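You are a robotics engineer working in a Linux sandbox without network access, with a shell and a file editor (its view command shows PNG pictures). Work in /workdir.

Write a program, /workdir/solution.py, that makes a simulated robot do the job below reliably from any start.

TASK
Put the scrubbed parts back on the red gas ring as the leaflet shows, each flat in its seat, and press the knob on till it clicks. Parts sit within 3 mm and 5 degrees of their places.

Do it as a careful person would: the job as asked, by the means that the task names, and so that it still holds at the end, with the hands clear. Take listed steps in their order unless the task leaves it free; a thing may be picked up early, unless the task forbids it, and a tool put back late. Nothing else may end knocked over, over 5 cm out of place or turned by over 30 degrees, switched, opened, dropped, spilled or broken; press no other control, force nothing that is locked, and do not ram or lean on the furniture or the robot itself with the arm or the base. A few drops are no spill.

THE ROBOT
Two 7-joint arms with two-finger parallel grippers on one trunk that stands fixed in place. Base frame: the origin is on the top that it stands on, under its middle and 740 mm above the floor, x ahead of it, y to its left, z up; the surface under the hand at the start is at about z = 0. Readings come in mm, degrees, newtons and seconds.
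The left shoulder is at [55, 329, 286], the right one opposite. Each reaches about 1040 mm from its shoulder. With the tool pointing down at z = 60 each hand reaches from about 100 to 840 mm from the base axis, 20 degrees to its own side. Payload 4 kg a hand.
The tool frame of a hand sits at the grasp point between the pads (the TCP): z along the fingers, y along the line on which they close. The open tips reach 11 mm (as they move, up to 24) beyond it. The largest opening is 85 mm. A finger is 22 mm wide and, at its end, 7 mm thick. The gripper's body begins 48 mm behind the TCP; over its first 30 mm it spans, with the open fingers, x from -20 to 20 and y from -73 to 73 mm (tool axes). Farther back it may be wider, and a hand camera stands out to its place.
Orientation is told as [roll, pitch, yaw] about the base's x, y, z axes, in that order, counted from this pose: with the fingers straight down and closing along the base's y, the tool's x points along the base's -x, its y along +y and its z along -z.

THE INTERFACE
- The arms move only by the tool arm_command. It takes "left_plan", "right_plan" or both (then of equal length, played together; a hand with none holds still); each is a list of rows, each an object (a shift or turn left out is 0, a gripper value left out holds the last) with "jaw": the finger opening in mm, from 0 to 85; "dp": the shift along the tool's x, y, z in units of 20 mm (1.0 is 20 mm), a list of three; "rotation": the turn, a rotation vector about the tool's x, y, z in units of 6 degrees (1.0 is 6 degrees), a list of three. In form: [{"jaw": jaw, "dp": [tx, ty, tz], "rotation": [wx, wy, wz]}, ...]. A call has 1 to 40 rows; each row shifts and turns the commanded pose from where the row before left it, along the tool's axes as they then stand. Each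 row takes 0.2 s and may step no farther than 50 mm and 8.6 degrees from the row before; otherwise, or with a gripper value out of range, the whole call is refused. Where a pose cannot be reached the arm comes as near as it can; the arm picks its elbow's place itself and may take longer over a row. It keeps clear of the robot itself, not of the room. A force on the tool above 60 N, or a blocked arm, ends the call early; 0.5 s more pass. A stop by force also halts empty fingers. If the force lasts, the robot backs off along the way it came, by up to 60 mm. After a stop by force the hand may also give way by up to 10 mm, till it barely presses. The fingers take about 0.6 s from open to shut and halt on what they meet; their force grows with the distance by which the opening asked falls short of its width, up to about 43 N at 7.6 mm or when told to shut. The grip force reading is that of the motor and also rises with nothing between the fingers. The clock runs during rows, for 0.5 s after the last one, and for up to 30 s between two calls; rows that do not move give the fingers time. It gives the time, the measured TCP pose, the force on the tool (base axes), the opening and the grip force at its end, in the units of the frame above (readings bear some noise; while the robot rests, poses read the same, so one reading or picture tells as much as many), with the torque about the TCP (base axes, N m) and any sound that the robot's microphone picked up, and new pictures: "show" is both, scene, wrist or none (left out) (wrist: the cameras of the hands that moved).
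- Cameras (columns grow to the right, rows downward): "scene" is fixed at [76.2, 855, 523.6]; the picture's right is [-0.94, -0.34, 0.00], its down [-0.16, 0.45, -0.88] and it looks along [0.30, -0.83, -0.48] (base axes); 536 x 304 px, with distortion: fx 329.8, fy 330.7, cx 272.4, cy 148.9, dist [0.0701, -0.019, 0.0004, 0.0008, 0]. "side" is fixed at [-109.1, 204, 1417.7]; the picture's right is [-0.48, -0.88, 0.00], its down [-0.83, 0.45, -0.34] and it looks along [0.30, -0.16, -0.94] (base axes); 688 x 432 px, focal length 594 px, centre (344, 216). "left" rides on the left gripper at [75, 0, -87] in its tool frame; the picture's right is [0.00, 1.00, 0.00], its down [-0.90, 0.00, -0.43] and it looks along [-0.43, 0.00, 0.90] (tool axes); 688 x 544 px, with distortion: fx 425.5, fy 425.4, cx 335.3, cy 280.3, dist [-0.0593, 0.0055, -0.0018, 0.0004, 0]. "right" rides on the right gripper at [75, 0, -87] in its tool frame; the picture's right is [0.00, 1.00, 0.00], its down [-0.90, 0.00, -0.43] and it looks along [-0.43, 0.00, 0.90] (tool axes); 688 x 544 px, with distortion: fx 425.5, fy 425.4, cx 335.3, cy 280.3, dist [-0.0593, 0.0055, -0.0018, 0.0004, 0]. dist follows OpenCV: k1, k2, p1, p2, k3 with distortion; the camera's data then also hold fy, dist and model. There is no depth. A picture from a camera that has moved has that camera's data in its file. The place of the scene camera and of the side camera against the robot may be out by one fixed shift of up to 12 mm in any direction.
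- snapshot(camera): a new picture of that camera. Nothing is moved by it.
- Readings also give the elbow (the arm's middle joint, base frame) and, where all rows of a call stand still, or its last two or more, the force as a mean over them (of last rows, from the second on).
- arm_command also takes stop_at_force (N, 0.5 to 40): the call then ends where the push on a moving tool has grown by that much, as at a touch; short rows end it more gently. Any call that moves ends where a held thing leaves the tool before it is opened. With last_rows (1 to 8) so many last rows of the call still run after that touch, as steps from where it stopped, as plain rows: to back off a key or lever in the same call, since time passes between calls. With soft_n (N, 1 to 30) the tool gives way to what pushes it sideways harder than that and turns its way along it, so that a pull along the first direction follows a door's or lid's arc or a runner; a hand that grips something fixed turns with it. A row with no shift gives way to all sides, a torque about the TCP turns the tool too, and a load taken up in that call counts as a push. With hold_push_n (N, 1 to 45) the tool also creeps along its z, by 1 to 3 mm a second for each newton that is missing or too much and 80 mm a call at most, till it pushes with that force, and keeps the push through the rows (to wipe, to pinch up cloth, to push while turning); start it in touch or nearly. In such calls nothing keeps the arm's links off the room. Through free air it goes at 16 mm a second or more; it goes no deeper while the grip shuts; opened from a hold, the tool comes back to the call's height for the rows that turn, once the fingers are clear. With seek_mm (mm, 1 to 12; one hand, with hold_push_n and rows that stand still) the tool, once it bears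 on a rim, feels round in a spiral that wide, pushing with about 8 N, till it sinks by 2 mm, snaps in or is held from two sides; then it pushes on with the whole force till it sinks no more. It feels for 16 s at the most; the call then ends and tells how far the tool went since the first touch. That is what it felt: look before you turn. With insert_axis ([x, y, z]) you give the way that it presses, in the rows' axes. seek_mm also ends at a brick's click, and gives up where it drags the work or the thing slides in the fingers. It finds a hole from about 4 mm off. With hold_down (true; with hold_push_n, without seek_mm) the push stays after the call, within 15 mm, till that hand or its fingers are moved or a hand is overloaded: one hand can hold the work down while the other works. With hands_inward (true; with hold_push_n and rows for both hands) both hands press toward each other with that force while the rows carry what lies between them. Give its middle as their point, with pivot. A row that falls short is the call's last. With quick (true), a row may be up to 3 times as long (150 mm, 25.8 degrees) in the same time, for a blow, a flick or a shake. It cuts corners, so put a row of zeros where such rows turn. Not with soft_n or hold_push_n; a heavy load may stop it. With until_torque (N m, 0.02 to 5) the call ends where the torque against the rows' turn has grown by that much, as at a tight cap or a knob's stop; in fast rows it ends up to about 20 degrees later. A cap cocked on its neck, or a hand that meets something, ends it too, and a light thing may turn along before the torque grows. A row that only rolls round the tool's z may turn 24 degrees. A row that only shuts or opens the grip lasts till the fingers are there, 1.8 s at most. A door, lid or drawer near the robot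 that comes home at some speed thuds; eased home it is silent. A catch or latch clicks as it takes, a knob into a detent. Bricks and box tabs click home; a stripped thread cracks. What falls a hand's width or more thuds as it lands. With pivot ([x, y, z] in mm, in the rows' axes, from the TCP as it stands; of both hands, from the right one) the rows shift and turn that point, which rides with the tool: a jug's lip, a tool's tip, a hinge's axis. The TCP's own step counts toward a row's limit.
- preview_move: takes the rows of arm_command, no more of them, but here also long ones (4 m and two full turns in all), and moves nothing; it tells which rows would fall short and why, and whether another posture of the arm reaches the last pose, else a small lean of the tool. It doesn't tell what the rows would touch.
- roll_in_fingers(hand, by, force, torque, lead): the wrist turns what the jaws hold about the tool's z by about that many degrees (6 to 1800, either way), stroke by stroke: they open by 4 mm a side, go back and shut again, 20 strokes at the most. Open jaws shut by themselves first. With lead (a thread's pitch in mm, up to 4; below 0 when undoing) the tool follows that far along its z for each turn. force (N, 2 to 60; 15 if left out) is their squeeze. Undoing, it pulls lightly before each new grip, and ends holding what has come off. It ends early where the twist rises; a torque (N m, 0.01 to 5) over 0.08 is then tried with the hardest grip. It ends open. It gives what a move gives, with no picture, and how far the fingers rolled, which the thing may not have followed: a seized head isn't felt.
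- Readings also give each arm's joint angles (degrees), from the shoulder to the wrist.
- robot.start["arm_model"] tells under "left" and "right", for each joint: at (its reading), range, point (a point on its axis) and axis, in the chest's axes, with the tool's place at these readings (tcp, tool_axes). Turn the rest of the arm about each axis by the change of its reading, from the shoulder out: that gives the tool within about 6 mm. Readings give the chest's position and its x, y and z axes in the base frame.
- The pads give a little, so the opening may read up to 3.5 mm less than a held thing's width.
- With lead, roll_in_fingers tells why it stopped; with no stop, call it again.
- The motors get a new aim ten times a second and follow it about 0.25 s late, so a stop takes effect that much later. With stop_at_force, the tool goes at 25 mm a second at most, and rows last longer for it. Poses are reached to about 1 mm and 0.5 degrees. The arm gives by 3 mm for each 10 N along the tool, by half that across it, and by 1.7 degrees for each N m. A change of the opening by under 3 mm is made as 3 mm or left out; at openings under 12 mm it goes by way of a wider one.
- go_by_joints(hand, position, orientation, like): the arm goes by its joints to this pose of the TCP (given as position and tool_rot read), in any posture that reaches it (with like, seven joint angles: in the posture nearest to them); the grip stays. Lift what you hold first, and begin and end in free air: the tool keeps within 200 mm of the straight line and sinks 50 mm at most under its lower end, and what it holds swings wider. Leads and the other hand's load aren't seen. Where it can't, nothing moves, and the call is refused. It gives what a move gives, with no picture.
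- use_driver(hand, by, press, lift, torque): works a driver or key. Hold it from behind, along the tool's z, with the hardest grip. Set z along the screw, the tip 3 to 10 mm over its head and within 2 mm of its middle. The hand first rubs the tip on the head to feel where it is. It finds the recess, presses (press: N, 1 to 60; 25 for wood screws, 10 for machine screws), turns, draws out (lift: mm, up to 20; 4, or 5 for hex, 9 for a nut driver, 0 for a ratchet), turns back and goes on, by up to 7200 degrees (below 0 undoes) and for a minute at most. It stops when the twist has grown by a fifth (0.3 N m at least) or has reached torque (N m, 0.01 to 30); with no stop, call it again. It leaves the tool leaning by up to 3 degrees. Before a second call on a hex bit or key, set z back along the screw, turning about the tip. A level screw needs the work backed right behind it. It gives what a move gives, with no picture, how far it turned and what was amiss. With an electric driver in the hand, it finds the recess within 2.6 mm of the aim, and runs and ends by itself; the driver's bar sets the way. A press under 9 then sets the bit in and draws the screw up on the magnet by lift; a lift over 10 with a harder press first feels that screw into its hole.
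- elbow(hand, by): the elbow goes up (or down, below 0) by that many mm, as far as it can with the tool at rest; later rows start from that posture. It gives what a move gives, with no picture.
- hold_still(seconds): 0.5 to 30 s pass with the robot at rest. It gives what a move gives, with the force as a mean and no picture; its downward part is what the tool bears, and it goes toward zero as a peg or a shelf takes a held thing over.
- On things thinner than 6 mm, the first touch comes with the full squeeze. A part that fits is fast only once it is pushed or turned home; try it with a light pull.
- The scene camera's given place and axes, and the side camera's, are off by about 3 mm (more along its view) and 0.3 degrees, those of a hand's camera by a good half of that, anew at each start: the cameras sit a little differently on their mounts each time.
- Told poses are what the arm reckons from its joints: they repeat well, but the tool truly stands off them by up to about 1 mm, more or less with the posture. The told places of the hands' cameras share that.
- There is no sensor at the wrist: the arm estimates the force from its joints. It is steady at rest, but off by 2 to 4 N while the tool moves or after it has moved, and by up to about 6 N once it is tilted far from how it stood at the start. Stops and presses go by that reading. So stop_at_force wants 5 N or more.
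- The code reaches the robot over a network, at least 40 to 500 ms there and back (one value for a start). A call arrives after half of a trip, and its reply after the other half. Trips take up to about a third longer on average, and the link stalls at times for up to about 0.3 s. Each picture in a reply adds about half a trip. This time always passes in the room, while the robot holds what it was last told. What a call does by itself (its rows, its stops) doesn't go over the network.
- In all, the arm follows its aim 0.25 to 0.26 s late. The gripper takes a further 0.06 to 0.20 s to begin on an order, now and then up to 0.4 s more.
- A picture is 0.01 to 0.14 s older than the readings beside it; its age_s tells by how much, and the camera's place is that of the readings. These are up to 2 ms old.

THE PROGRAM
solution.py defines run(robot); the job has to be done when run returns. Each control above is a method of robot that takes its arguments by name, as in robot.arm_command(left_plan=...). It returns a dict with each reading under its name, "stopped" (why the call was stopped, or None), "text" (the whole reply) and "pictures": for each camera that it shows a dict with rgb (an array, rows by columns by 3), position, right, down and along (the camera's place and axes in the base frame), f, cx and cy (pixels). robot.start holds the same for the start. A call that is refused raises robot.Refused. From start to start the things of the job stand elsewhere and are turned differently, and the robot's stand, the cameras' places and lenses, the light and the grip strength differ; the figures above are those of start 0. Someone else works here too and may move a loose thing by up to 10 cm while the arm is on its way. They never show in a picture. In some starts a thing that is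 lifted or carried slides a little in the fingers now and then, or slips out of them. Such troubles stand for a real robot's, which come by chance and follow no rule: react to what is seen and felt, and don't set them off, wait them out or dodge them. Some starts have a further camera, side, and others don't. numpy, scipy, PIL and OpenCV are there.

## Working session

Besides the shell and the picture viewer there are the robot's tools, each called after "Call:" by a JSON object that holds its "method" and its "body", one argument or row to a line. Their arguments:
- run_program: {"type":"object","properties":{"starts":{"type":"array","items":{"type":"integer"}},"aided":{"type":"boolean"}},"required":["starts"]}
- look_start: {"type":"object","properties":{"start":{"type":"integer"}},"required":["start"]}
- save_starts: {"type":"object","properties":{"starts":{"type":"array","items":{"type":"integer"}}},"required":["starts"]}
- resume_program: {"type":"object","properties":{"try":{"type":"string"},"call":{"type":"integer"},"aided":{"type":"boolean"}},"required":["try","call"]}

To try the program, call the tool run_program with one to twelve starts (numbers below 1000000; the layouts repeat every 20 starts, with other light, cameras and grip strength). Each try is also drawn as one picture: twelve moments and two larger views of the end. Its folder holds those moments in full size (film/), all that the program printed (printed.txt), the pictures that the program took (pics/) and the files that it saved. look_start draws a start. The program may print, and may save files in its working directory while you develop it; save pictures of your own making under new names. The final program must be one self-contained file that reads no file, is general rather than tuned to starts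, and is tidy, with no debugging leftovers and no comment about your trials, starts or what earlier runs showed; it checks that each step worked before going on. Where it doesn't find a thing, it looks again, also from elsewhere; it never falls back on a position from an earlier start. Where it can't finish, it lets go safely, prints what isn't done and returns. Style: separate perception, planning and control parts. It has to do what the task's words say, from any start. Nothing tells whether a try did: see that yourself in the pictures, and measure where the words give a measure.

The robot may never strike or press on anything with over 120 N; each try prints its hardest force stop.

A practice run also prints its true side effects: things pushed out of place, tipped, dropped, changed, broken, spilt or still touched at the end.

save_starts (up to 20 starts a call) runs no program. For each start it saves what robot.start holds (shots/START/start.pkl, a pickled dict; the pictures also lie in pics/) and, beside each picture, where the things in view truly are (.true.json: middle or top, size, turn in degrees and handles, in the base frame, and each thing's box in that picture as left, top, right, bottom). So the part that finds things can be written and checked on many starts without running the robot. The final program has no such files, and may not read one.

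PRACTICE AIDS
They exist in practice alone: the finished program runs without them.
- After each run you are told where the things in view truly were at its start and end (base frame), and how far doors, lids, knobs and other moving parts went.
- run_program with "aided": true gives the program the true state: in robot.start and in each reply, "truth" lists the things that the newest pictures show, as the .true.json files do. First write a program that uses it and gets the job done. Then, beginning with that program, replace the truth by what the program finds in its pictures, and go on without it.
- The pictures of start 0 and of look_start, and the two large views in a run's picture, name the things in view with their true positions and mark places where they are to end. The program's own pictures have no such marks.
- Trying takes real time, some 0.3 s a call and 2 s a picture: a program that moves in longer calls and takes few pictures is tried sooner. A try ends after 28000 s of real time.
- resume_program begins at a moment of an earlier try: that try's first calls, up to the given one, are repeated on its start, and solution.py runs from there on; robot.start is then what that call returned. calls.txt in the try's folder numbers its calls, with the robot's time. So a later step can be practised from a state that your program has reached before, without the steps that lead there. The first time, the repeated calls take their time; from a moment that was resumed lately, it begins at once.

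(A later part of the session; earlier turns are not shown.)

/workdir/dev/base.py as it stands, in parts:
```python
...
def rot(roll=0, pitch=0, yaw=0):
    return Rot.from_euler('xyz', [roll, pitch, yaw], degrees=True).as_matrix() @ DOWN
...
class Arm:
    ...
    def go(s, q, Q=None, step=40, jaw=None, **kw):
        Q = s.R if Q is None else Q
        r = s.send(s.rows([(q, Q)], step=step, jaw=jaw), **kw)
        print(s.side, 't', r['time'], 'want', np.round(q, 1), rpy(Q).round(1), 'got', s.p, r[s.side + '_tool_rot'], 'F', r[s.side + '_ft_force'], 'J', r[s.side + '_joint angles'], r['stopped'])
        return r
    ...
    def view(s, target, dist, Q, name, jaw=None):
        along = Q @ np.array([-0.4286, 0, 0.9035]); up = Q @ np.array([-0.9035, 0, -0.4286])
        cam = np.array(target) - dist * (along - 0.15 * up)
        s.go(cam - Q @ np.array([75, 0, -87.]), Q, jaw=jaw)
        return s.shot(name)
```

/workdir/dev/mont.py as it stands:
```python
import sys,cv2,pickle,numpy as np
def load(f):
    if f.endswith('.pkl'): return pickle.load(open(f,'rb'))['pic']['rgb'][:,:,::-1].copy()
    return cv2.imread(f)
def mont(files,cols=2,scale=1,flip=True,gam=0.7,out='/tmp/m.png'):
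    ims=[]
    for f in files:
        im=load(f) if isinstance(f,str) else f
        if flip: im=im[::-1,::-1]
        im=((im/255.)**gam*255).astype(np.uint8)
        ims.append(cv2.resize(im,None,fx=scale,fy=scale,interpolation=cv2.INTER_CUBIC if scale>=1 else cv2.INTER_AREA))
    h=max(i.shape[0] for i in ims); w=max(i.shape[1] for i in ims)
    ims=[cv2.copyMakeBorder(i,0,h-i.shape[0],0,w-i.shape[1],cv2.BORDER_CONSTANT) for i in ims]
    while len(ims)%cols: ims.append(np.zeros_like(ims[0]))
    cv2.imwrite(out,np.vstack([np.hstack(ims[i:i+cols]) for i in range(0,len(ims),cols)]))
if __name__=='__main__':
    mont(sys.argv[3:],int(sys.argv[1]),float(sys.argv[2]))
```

```bash
cd /workdir; grep -E "WEIGHT|jaw 0|stopped|ended" runs/003_start0/printed.txt | cut -c1-260; head -20 runs/003_start0/printed.txt | cut -c1-200; python3 - <<'EOF'
import sys; sys.path.insert(0,'dev')
from mont import *
D='runs/003_start0/'
def n(f):
    im=load(D+f)[40:400,120:560].astype(np.float32); return np.clip(im/np.percentile(im,99.5)*255,0,255).astype(np.uint8)
mont([n(f'{a}_{b}.pkl') for a in ['burner base','control knob','burner cap','small crown'] for b in ['side','under40','under80']],3,1.1,gam=0.6,out='/tmp/m.png')
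mont([n(f'{a}_{b}.pkl') for a in ['pot trivet','drip dish','large crown','cover ring'] for b in ['side','under40','under80']],3,1.1,gam=0.6,out='/tmp/m1.png')
EOF
```

```text
left jaw 0 29.6 42.5 [264.8 254.4  54.3] F [0.0, 2.2, 0.3] None
WEIGHT burner base [0.1, 1.0, -1.9] [-0.29, -0.06, 0.25] 29.6
left t 27.5 want [436.2  70.  362. ] [ 0. 15.  0.] got [410.1  94.  336.3] [0.7, 15.8, 0.4] F [0.2, 2.3, -0.3] J [67.2, 44.0, 85.3, 71.6, -42.1, 115.6, -173.0] stopped in row 8 (left hand): the arm was blocked; the commanded pose is now the measured one
left t 30.8 want [434.2  90.9 354.6] [-40.  15.  -0.] got [411.3  91.9 334.7] [-2.0, 15.9, 0.3] F [-0.1, 1.1, -0.4] J [66.6, 43.3, 84.8, 72.9, -43.7, 114.9, -172.7] stopped in row 2 (left hand): the arm was blocked; the commanded pose is now the measured one
left t 36.1 want [436.2  70.  362. ] [ 0. 15.  0.] got [432.6  84.2 351.3] [-26.4, 15.4, 0.7] F [0.5, 1.1, 0.8] J [51.6, 28.8, 62.4, 81.9, -49.6, 102.9, -175.6] stopped in row 8 (left hand): the arm was blocked (hand on something outside); the commanded pose i
left jaw 0 35.6 42.6 [348.  411.   31.3] F [0.8, 1.1, -0.2] None
WEIGHT control knob [0.1, 0.7, 0.3] [-0.14, 0.07, 0.14] 35.6
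left jaw 0 38.8 42.6 [405.  415.7  29.6] F [-0.4, 0.4, 1.9] None
WEIGHT burner cap [0.8, 1.5, -0.5] [-0.26, 0.15, 0.21] 38.8
left t 113.5 want [470.  422.   37.3] [ 0.  0. 30.] got [469.9 421.7  49.3] [-0.3, -0.3, 29.8] F [0.0, 1.1, 0.4] J [29.3, 56.6, 70.3, 112.9, -63.6, 61.7, -138.9] stopped in row 1 (left hand): the force on the tool changed by as much as was asked; the commanded
left jaw 0 0.0 33.3 [471.5 422.   53.3] F [-1.2, 1.1, 11.6] None
left t 116.5 want [470.  422.  167.3] [ 0.  0. 30.] got [469.7 421.3  92.6] [-0.1, -0.1, 29.8] F [-0.7, 1.9, 0.2] J [31.5, 52.5, 74.5, 110.8, -57.3, 65.5, -143.1] stopped in row 3 (left hand): the held thing left the tool; the commanded pose is now the measure
WEIGHT small crown [-0.4, 1.9, 0.3] [-0.46, -0.13, 0.11] 0.0
left t 140.3 want [470.  422.   37.3] [ 0.  0. 30.] got [468.9 423.   53.1] [0.1, 0.3, 30.0] F [-2.0, 0.2, 4.1] J [30.1, 58.0, 72.9, 112.2, -63.6, 64.6, -139.0] stopped in row 1 (left hand): the force on the tool changed by as much as was asked; the commanded 
left t 149.4 want [244.5 417.7  35.5] [-0. 15. 30.] got [244.1 417.5  41.2] [0.0, 15.2, 30.2] F [-0.3, 1.5, 2.5] J [19.1, 50.4, 69.8, 138.1, -54.5, 54.7, -116.3] stopped in row 1 (left hand): the force on the tool changed by as much as was asked; the commanded
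left jaw 0 8.4 43.0 [245.  417.6  41.1] F [-0.6, 0.3, 0.6] None
WEIGHT pot trivet [0.1, 1.5, -1.2] [-0.18, -0.02, 0.27] 7.2
left t 157.9 want [436.3 118.  353.5] [ 0. 15.  0.] got [414.6 151.6 333.8] [0.4, 14.9, 3.6] F [-0.7, 1.0, -2.6] J [65.0, 43.8, 91.1, 77.8, -40.3, 113.9, -165.1] stopped in row 11 (left hand): the force on the tool passed its limit at 60 N (the readings are fr
left t 166.3 want [436.3 118.  353.5] [ 0. 15.  0.] got [432.7 115.6 338.3] [-19.2, 14.7, 0.6] F [0.4, 2.5, -0.6] J [50.5, 28.0, 59.6, 81.1, -41.4, 101.0, -175.6] stopped in row 9 (left hand): the arm was blocked; the commanded pose is now the measured one
left t 173.4 want [244.5 417.7  35.5] [-0. 15. 30.] got [245.5 418.7  42.7] [-0.1, 15.4, 30.1] F [0.2, 2.3, 1.5] J [14.1, 43.5, 59.6, 137.4, -48.7, 46.9, -124.8] stopped in row 1 (left hand): the force on the tool changed by as much as was asked; the commanded
left jaw 0 7.2 42.9 [413.4 372.   33.1] F [-1.2, 1.1, 0.5] None
WEIGHT drip dish [-0.6, 0.6, 0.2] [-0.11, -0.11, 0.22] 7.2
right jaw 0 15.6 42.7 [ 265.8 -323.2   33.6] F [0.3, 1.0, 0.6] None
WEIGHT large crown [1.2, 0.4, -1.9] [-0.1, -0.02, 0.01] 15.6
right t 225.4 want [ 436.3 -109.   350.5] [ 0. 15.  0.] got [ 420.1 -131.1  331.5] [0.2, 15.1, -1.5] F [1.5, 0.0, -3.5] J [-11.9, 42.4, -76.7, 72.0, 28.0, 102.3, 120.2] stopped in row 9 (right hand): the force on the tool passed its limit at 60 N (the readings
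right t 233.9 want [ 436.3 -109.   350.5] [ 0. 15.  0.] got [ 432.  -107.4  339.2] [16.0, 15.2, -0.1] F [-0.5, -1.7, -4.1] J [-21.4, 44.4, -82.8, 75.1, 22.7, 91.3, 123.4] stopped in row 11 (right hand): the arm was blocked; the commanded pose is now the measur
right t 240.7 want [ 266.  -323.3   33.5] [ -0.  15. -15.] got [ 265.5 -323.8   36.8] [-0.3, 14.7, -15.1] F [-0.1, 0.2, 2.5] J [-43.8, 50.4, -60.6, 135.7, 54.8, 46.1, 104.7] stopped in row 1 (right hand): the force on the tool changed by as much as was asked; 
right jaw 0 18.4 42.4 [ 278.  -439.1   31.8] F [-0.2, -1.0, 0.9] None
WEIGHT cover ring [0.5, 0.1, -0.7] [0.07, -0.03, -0.07] 18.4
right t 256.4 want [ 434.2 -110.   352.4] [ 0. 10.  0.] got [ 417.  -141.9  336. ] [-0.8, 10.4, -3.3] F [1.2, 0.0, -1.1] J [-14.6, 37.9, -76.1, 76.1, 28.0, 98.7, 119.9] stopped in row 11 (right hand): the arm was blocked; the commanded pose is now the measured
right t 265.9 want [ 434.2 -110.   352.4] [ 0. 10.  0.] got [ 429.4 -110.1  341.3] [13.4, 10.5, -0.2] F [2.1, 0.1, -0.9] J [-21.6, 40.4, -81.8, 77.7, 23.8, 89.1, 123.9] stopped in row 11 (right hand): the arm was blocked; the commanded pose is now the measured
time: 9.3
left_position: [400.0, 300.4, 299.8]
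left_tool_rot: [0.3, -0.1, 19.9]
left_ft_force: [0.7, 1.7, -0.9]
left_wrist_torque: [-0.34, 0.13, 0.2]
left_opening: 85.2
left_gripper_force: 0.1
left_joint angles: [71.4, 32.2, 103.0, 103.6, -31.2, 85.1, -163.2]
left_elbow: [145.9, 117.0, 637.8]
right_position: [375.7, -18.6, 268.4]
right_tool_rot: [0.0, 0.0, 0.0]
right_ft_force: [0.0, -0.1, -0.1]
right_wrist_torque: [0.02, 0.0, -0.01]
right_opening: 85.2
right_gripper_force: 0.2
right_joint angles: [43.1, 20.4, -1.8, 88.6, 0.7, 71.0, 134.9]
right_elbow: [171.0, -234.0, 680.0]
chest position: [0.1, -0.1, 285.8]
chest axes: [[1.0, 0.0, 0.0], [0.0, 1.0, 0.0], [0.0, 0.0, 1.0]]
right t 14.9 want [ 360 -260  330] [90.  0.  0.] got [ 359.6 -260.4  329.7] [90.1, 0.1, 0.0] F [0.9, -1.7, 0.6] J [-80.0, 99.4, -106.1, 117.1, 14.0, 56.4, 157.5] None
```

View /tmp/m.png

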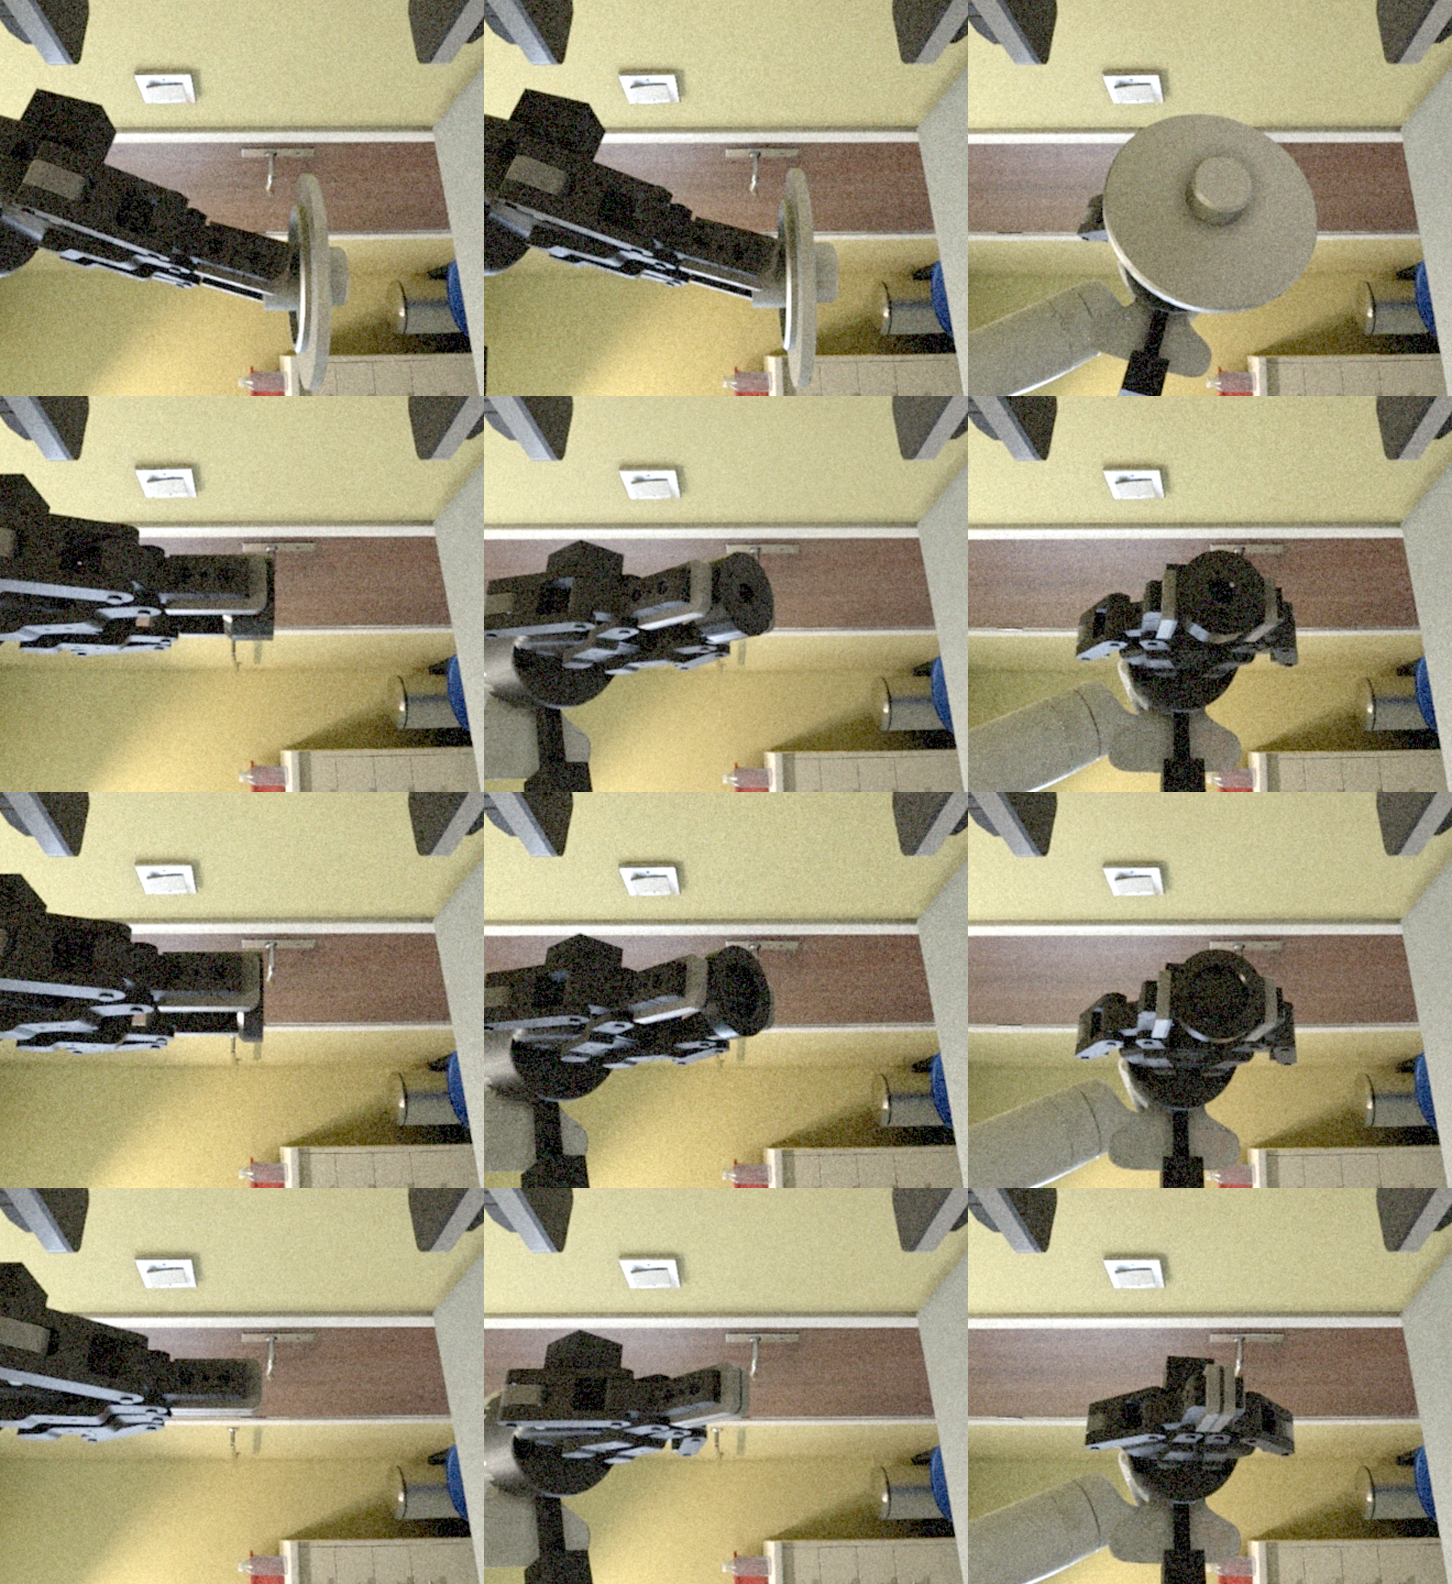

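View /tmp/m1.png

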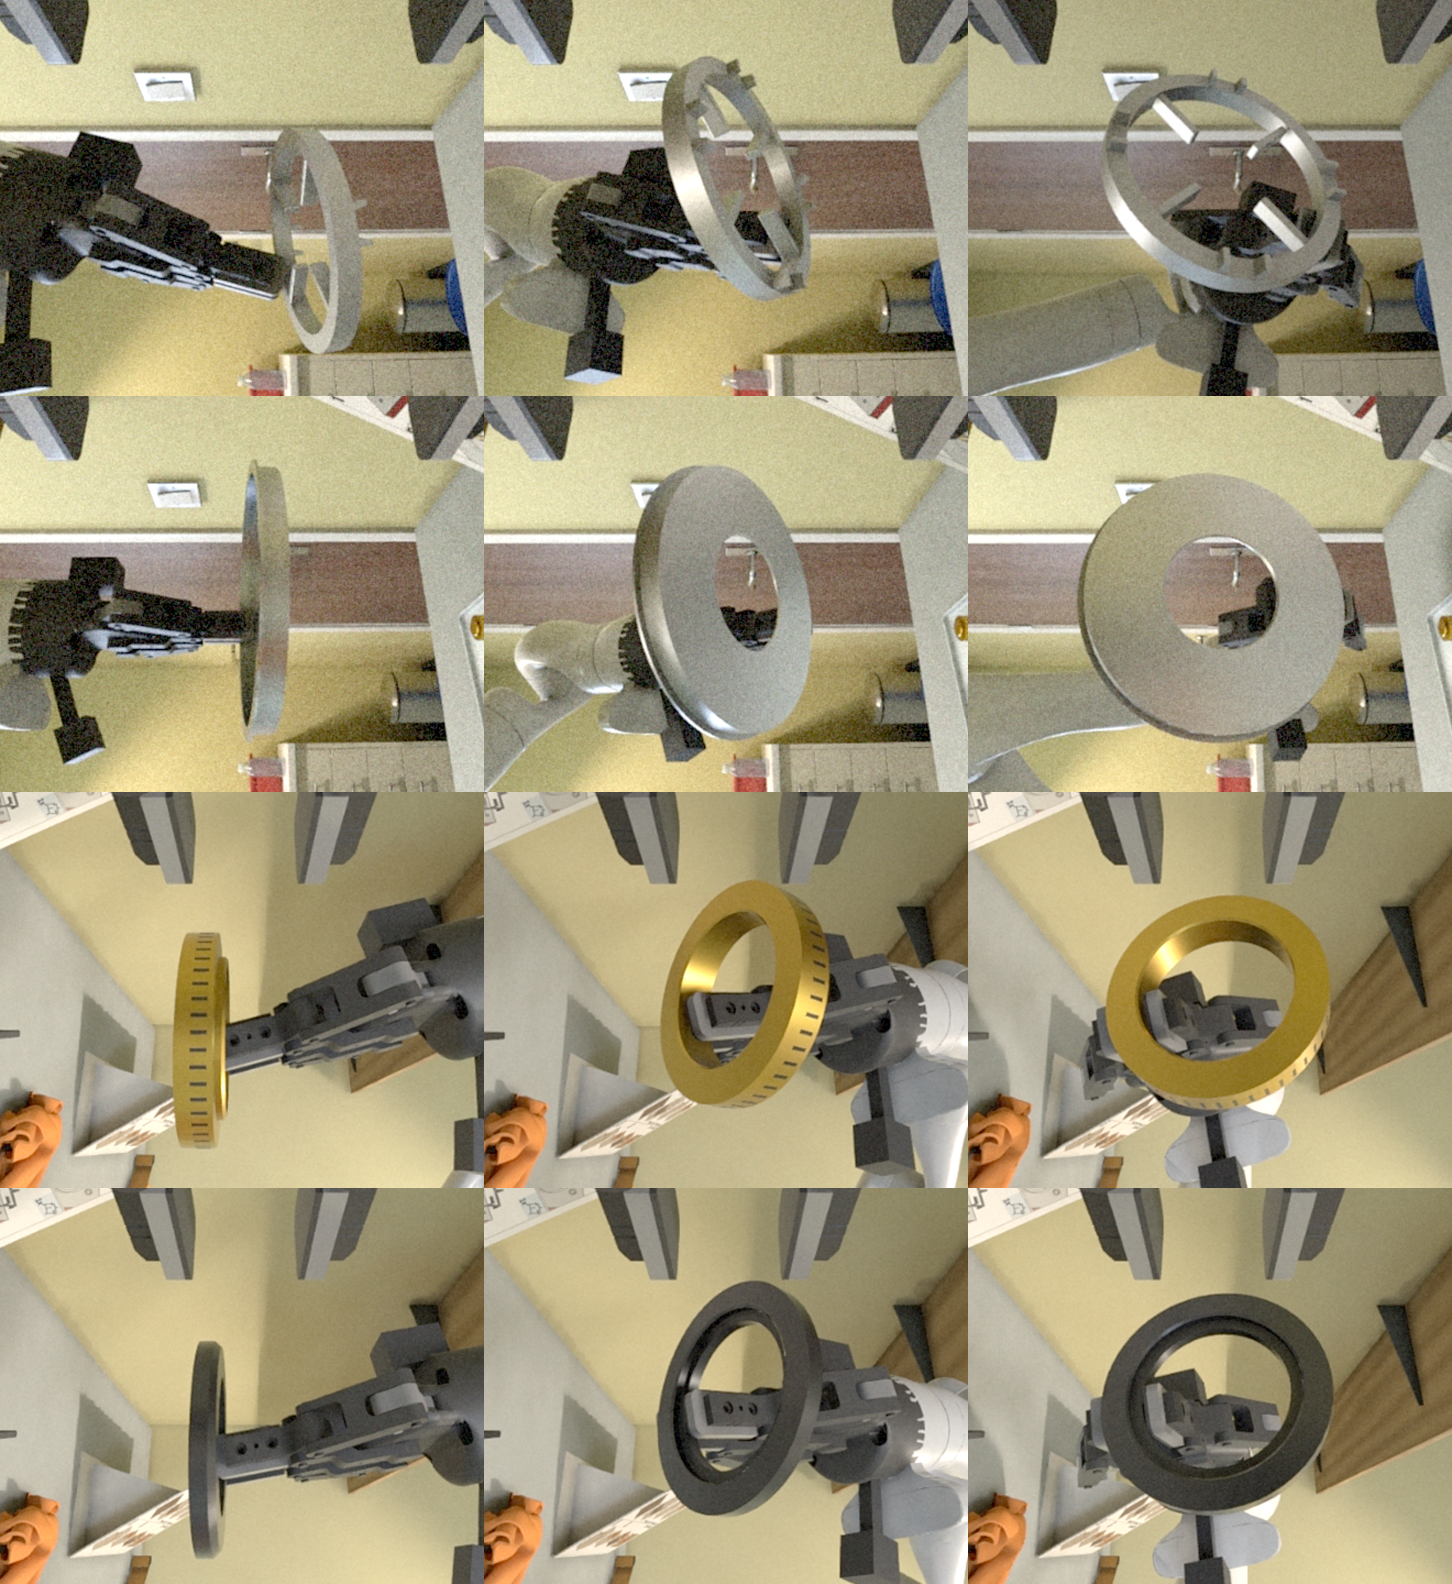

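View /workdir/runs/003_start0/film.png

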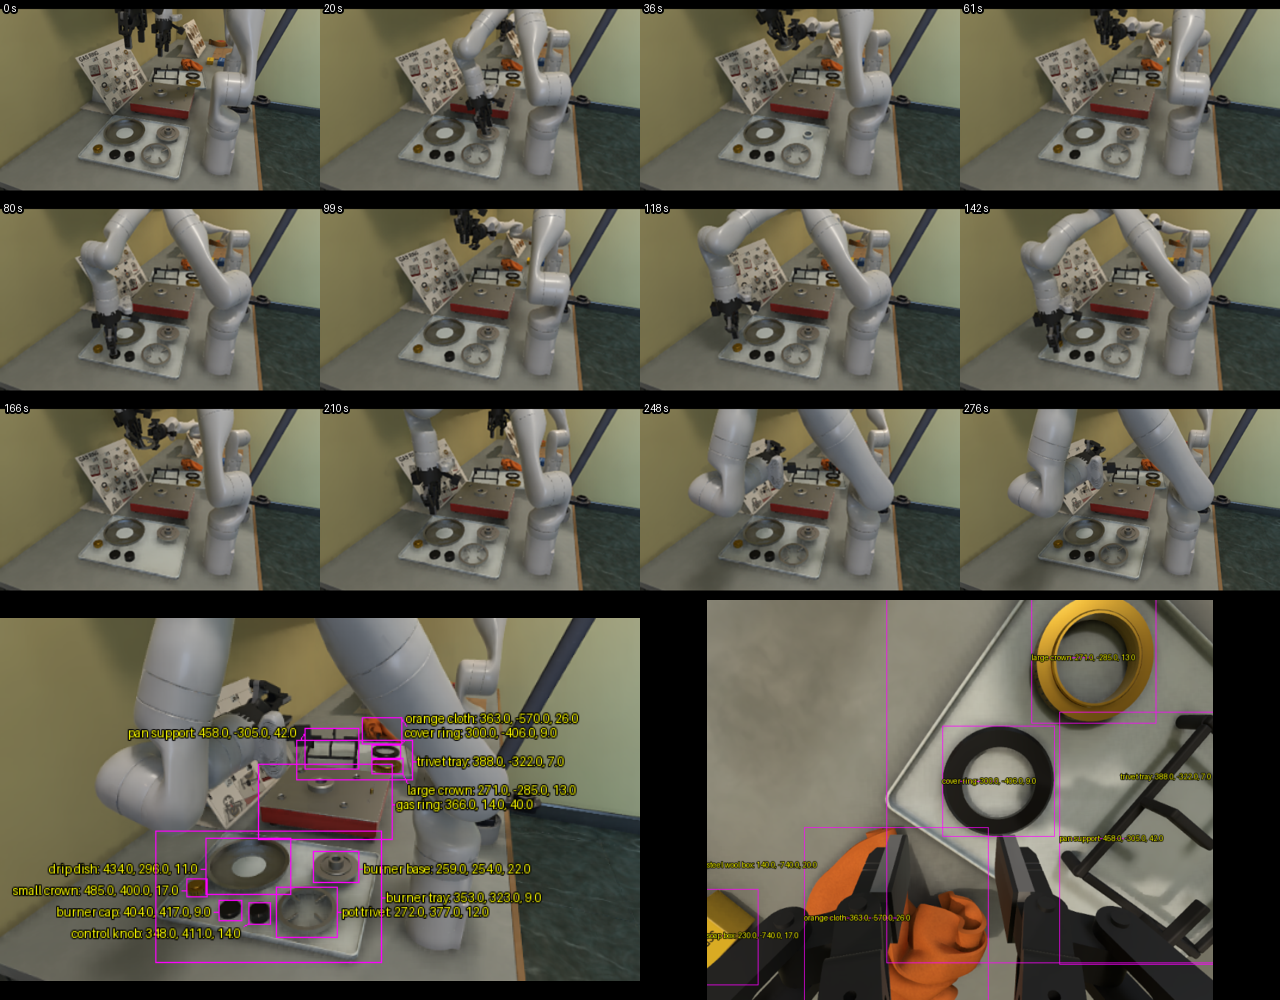

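```bash
cd /workdir; python3 - <<'EOF'
import sys; sys.path.insert(0,'dev')
from mont import *
D='runs/003_start0/'
def n(f):
    im=load(D+f)[170:280,280:390].astype(np.float32); im=cv2.GaussianBlur(im,(0,0),0.8); return np.clip(im/np.percentile(im,45)*200,0,255).astype(np.uint8)
a=[cv2.resize(n(f'{a}_{b}.pkl'),(440,440),interpolation=cv2.INTER_CUBIC) for a,b in [('control knob','under80'),('burner cap','under80'),('control knob','under40')]]
mont(a+[cv2.resize(load(D+f+'.pkl'),(440,348),interpolation=cv2.INTER_AREA) for f in ['small crown_pre','burner base_held','control knob_held','burner cap_held','pot trivet_held','drip dish_held','large crown_held','cover ring_held','drip dish_pre']],3,1,gam=0.7,out='/tmp/m.png')
EOF
```

```text
(no output)
```

View /tmp/m.png

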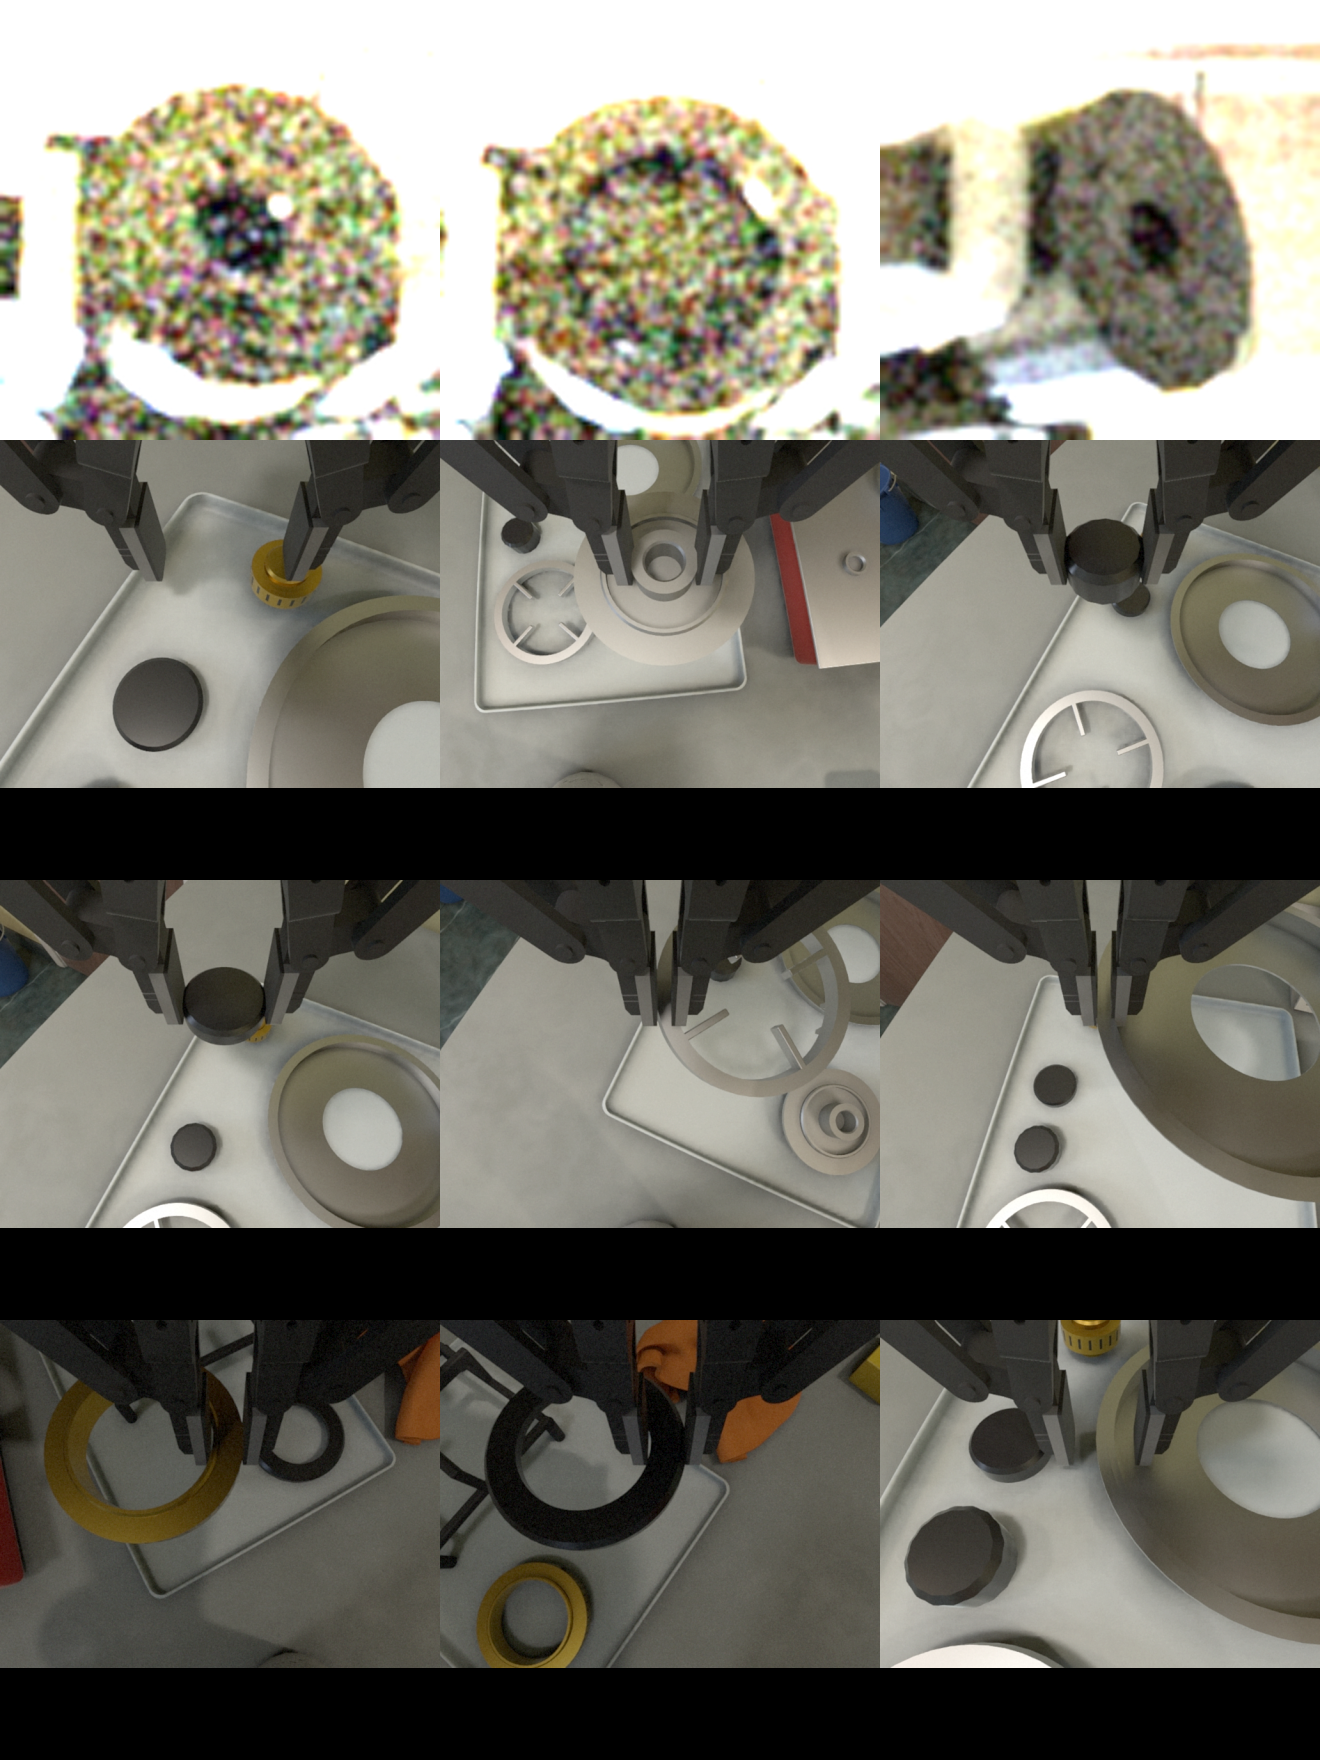

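```bash
cd /workdir; python3 - <<'EOF'
import sys; sys.path.insert(0,'dev')
from mont import *
for s in range(20):
    o=[]
    for c in ['left','right']:
        im=cv2.imread(f'shots/{s}/pics/000_{c}.png').astype(np.float32); g=im.mean(2)
        hp=g-cv2.GaussianBlur(g,(0,0),1.5)
        o+=[c,int(np.median(g[:340])),round(float(np.median(np.abs(hp[:340])))*1.48,1)]
    print(s,*o,end=' | ')
mont([cv2.imread(f'shots/{s}/pics/000_right.png')[:400] for s in range(20)],4,0.55,gam=1)
EOF
```

```text
0 left 103 1.8 right 43 2.1 | 1 left 122 0.9 right 114 1.2 | 2 left 123 1.5 right 117 1.1 | 3 left 103 1.7 right 112 2.2 | 4 left 97 0.9 right 144 2.1 | 5 left 80 1.7 right 117 2.2 | 6 left 99 1.0 right 98 2.2 | 7 left 110 1.1 right 96 1.5 | 8 left 103 0.9 right 116 1.7 | 9 left 59 1.6 right 119 1.0 | 10 left 103 1.0 right 137 2.1 | 11 left 91 1.6 right 111 0.9 | 12 left 95 1.5 right 97 2.1 | 13 left 88 1.0 right 98 1.1 | 14 left 113 2.4 right 111 1.5 | 15 left 92 2.4 right 112 1.3 | 16 left 85 2.4 right 111 0.9 | 17 left 102 1.2 right 96 1.6 | 18 left 94 1.4 right 109 2.4 | 19 left 99 1.2 right 114 1.4 | 
```

View /tmp/m.png

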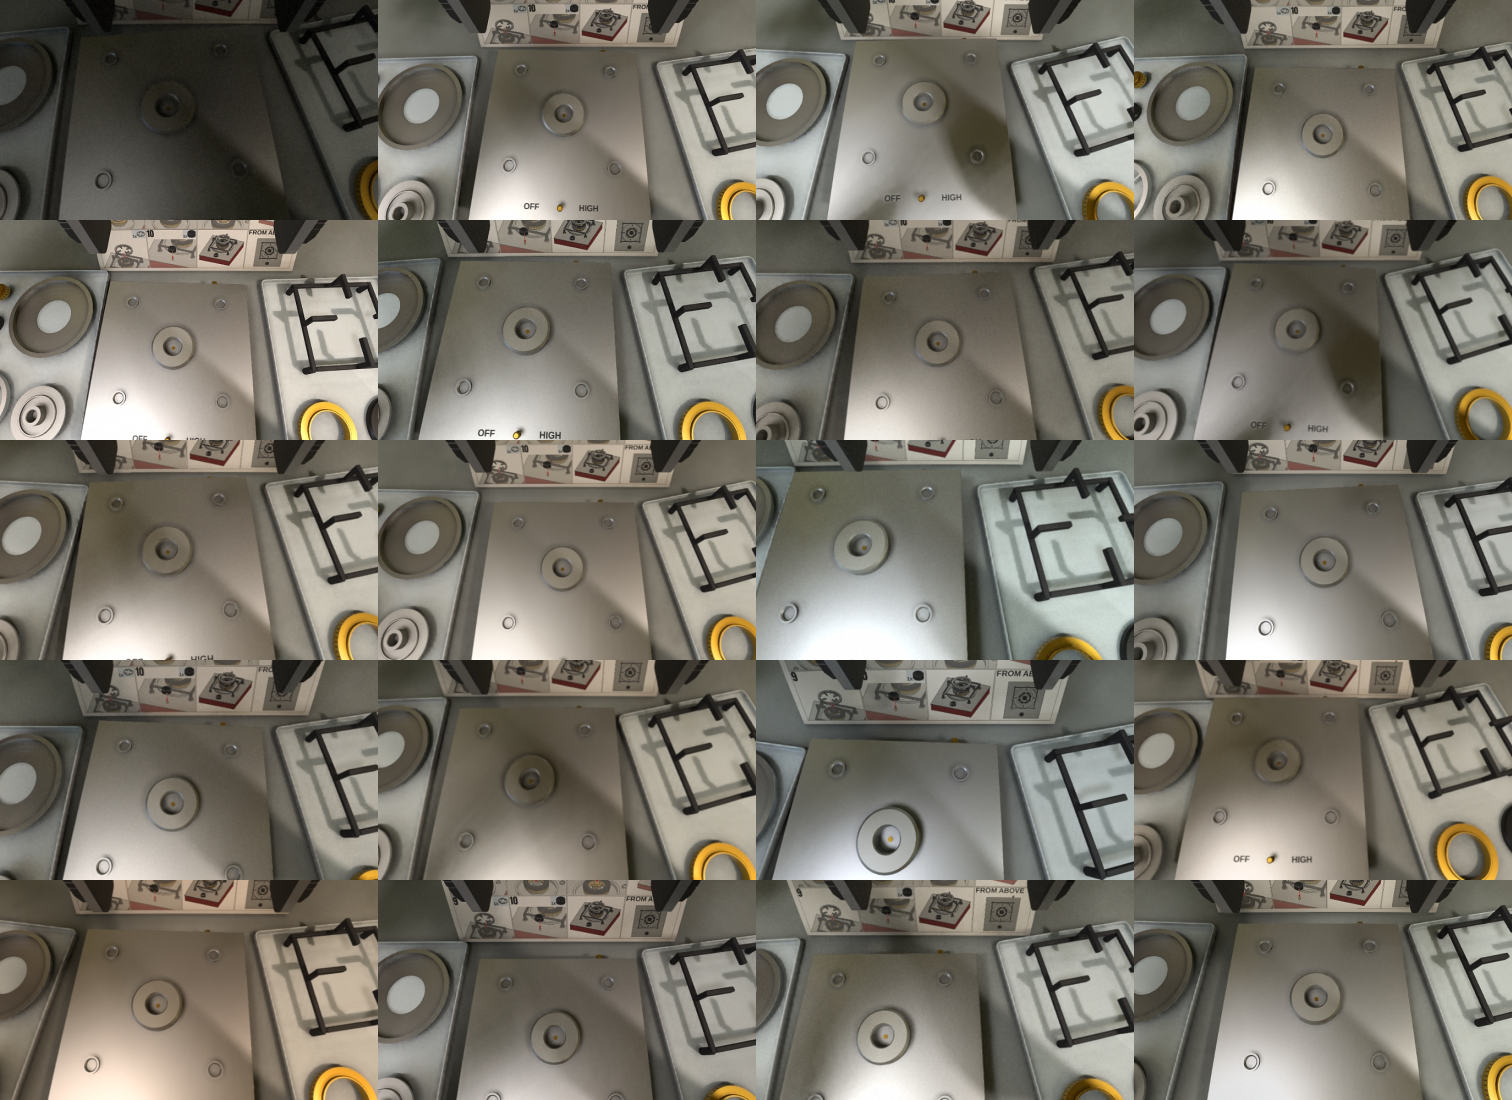

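```bash
cd /workdir; cat > dev/e3.py <<'EOF'
def run(robot):
    L, R = Arm(robot, 'left'), Arm(robot, 'right')
    T = {t['name']: np.array(t['centre'], float) for t in robot.start['truth']['things']} if isinstance(robot.start['truth'], dict) else {t['name']: np.array(t['centre'], float) for t in robot.start['truth']}
    G = T['gas ring'] + [12, 0, 30]
    L.go([400, 400, 250], rot(0, 0, 20))
    for i, (d, ro, pi, ya) in enumerate([(320, 0, 20, 0), (300, 0, 10, -45), (300, 0, 10, -90), (200, 0, 20, -60), (220, 0, -10, -60), (240, 0, -30, 0), (200, 0, 10, 20)]):
        R.view(G, d, rot(ro, pi, ya), f'ring{i}')
    R.view(G + [-110, 0, 0], 170, rot(0, -25, 0), 'ring7')
    R.view(G + [-110, 0, 0], 170, rot(0, 20, 0), 'ring8')
    # motion precision
    for q in ([350, 60, 200], [380, 20, 130], [380, 20, 110]):
        R.go(q, rot(0, 0, 0), jaw=0)
        R.last = robot.hold_still(seconds=1); print('still', R.p, R.last['right_tool_rot'])
        R.go(q, rot()); R.go(q, rot())
    for name, xy in (('plate', G[:2] + [-60, 0]), ('boss', G[:2] + [0, 22]), ('plate2', G[:2] + [0, -100])):
        R.go([*xy, 115], rot())
        R.go([*xy, 70], rot(), step=2, stop_at_force=5)
        R.last = robot.hold_still(seconds=1); print('TOUCH', name, R.p, R.last['right_ft_force'])
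        print(R.last['text'])
        R.go([*xy, 125], rot())
    R.go([380, -100, 230], rot(), jaw=85)
    S = T['pan support']
    for i, (d, ro, pi, ya) in enumerate([(300, 0, 20, -20), (280, 0, -25, -20), (280, 0, -10, -80), (260, 0, 10, -120), (290, 0, -35, -90)]):
        R.view(S, d, rot(ro, pi, ya), f'support{i}')
    R.go([380, -300, 230], rot(0, 0, -60))
    for n in ('large crown', 'cover ring'):
        for i, (d, ro, pi, ya) in enumerate([(200, 0, 25, -40), (200, 0, 0, -150), (220, 0, -15, -180)]):
            R.view(T[n], d, rot(ro, pi, ya), f'{n}{i}')
    R.go([380, -300, 230], rot(0, 0, -120))
    for n in ('drip dish', 'small crown', 'burner cap', 'control knob', 'pot trivet', 'burner base'):
        for i, (d, ro, pi, ya) in enumerate([(180, 0, 25, 40), (180, 0, -5, 120), (200, 0, -25, 180)]):
            L.view(T[n], d + (60 if n == 'drip dish' else 0), rot(ro, pi, ya), f'{n}{i}')
        L.go([380, 360, 160], rot(0, 0, 100))
EOF
cat dev/base.py dev/e3.py > solution.py
```

```text
(no output)
```

Call:
{"method": "run_program", "body": {
  "starts": [1],
  "aided": true
}}

```text
start 1: the program ran to its end; ended at 162 s after 110 calls; force stops 0; side effects: none; picture: runs/004_start1/film.png
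truly, at the start (base frame, mm): gas ring middle [377.0, 14.0, 40.0], turned -92.0 degrees; drip dish middle [423.0, 292.0, 11.0], turned -89.0 degrees; burner base middle [246.0, 262.0, 22.0], turned -89.0 degrees; large crown middle [240.0, -282.0, 13.0], turned -81.0 degrees; cover ring middle [259.0, -405.0, 9.0], turned -81.0 degrees; small crown middle [467.0, 416.0, 17.0], turned -89.0 degrees; burner cap middle [402.0, 414.0, 9.0], turned -89.0 degrees; pan support middle [425.0, -318.0, 42.0], turned -81.0 degrees; pot trivet middle [258.0, 380.0, 12.0], turned -89.0 degrees; control knob middle [345.0, 413.0, 14.0], turned -89.0 degrees; burner tray middle [344.0, 325.0, 9.0], turned -89.0 degrees; gas ring leaflet middle [649.0, -14.0, 133.0], turned -90.0 degrees
truly, at the end (base frame, mm): gas ring middle [377.0, 14.0, 40.0], turned -92.0 degrees; drip dish middle [423.0, 292.0, 11.0], turned -89.0 degrees; burner base middle [246.0, 262.0, 22.0], turned -89.0 degrees; large crown middle [240.0, -282.0, 13.0], turned -81.0 degrees; cover ring middle [259.0, -405.0, 9.0], turned -81.0 degrees; small crown middle [467.0, 416.0, 17.0], turned -89.0 degrees; burner cap middle [402.0, 414.0, 9.0], turned -89.0 degrees; pan support middle [425.0, -318.0, 42.0], turned -81.0 degrees; pot trivet middle [258.0, 380.0, 12.0], turned -89.0 degrees; control knob middle [345.0, 413.0, 14.0], turned -89.0 degrees; burner tray middle [344.0, 325.0, 9.0], turned -89.0 degrees; trivet tray middle [354.0, -330.0, 7.0], turned -81.0 degrees; orange cloth middle [363.0, -570.0, 26.0], its own corners [[437.0, -607.0, 3.0], [354.0, -523.0, 3.0], [266.0, -515.0, 3.0], [362.0, -694.0, 3.0]], 28% lying open; gas ring leaflet middle [649.0, -14.0, 133.0], turned -90.0 degrees
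  0.  -5. 120.] got [412.  436.   90.6] [5.0, 5.9, 90.8] F [1.5, -0.2, 3.7] J [23.7, 89.0, 114.4, 114.1, -72.7, 117.3, -175.4] None
left t 131.0 want [432.2 414.  112.5] [  0. -25. 180.] got [410.8 436.6  91. ] [5.0, 6.0, 91.3] F [1.1, 0.5, 0.1] J [23.5, 88.9, 114.3, 114.3, -72.6, 117.3, -175.5] None
left t 132.7 want [380 360 160] [  0.   0. 100.] got [405.5 428.7  99. ] [4.2, 5.1, 91.7] F [2.8, -0.4, 1.2] J [25.2, 88.2, 115.9, 116.2, -71.2, 117.0, -175.3] None
left t 135.0 want [388.7 449.6  83.6] [ 0. 25. 40.] got [389.1 449.5  84. ] [0.0, 25.1, 40.1] F [1.9, 0.2, 1.0] J [16.5, 70.7, 84.4, 101.2, -55.1, 99.7, -137.6] None
left t 138.5 want [337.7 425.6 102.8] [  0.  -5. 120.] got [345.5 430.3  99.1] [3.2, 0.0, 105.4] F [0.0, -0.9, 0.7] J [24.8, 91.8, 124.5, 128.4, -64.7, 117.4, -175.4] None
left t 140.2 want [375.2 413.  117.5] [  0. -25. 180.] got [343.9 430.9  99. ] [3.2, 0.2, 105.9] F [1.1, 1.2, 2.1] J [24.6, 91.6, 124.5, 128.5, -64.5, 117.4, -175.4] None
left t 141.8 want [380 360 160] [  0.   0. 100.] got [346.8 423.3 106. ] [2.7, 0.1, 104.9] F [1.7, 0.8, 0.7] J [26.1, 90.8, 125.5, 128.4, -63.7, 117.5, -175.6] None
left t 144.5 want [301.7 416.6  81.6] [ 0. 25. 40.] got [301.5 417.5  81.3] [-0.5, 25.2, 39.9] F [-0.4, -2.4, 1.7] J [21.1, 70.8, 90.1, 119.6, -52.3, 95.1, -123.6] None
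left t 148.4 want [250.7 392.6 100.8] [  0.  -5. 120.] got [257.1 394.3  98.2] [1.9, -2.3, 111.0] F [-0.8, -1.1, 1.6] J [27.8, 88.7, 134.7, 145.1, -48.9, 109.9, -164.4] None
left t 150.2 want [288.2 380.  115.5] [  0. -25. 180.] got [260.5 393.3 101.3] [3.6, -5.9, 121.8] F [0.6, -2.8, 0.2] J [26.8, 95.8, 140.1, 141.7, -46.3, 117.4, -175.5] None
left t 151.9 want [380 360 160] [  0.   0. 100.] got [268.7 391.1 107.3] [3.3, -4.9, 119.8] F [0.0, -0.8, 1.2] J [27.3, 94.7, 139.8, 140.6, -46.8, 118.0, -174.8] None
left t 155.0 want [289.7 298.6  91.6] [ 0. 25. 40.] got [289.2 298.6  90.9] [0.2, 24.9, 40.2] F [1.6, -0.2, 2.8] J [42.0, 70.4, 95.4, 128.2, -53.3, 99.5, -134.1] None
left t 158.3 want [238.7 274.6 110.8] [  0.  -5. 120.] got [252.6 281.5 105.8] [4.2, 2.5, 98.5] F [0.0, -2.1, 2.7] J [52.8, 85.7, 134.1, 144.9, -44.8, 111.9, -175.5] None
left t 159.9 want [276.2 262.  125.5] [  0. -25. 180.] got [252.5 281.5 105.9] [4.3, 2.6, 98.4] F [-0.1, -2.2, 2.6] J [52.7, 85.6, 134.0, 144.9, -44.8, 111.9, -175.4] None
left t 161.8 want [380 360 160] [  0.   0. 100.] got [301.4 313.9 126.3] [2.7, 1.9, 99.3] F [-0.6, -1.1, 1.4] J [44.6, 87.0, 133.9, 136.9, -49.9, 117.4, -175.5] None
```

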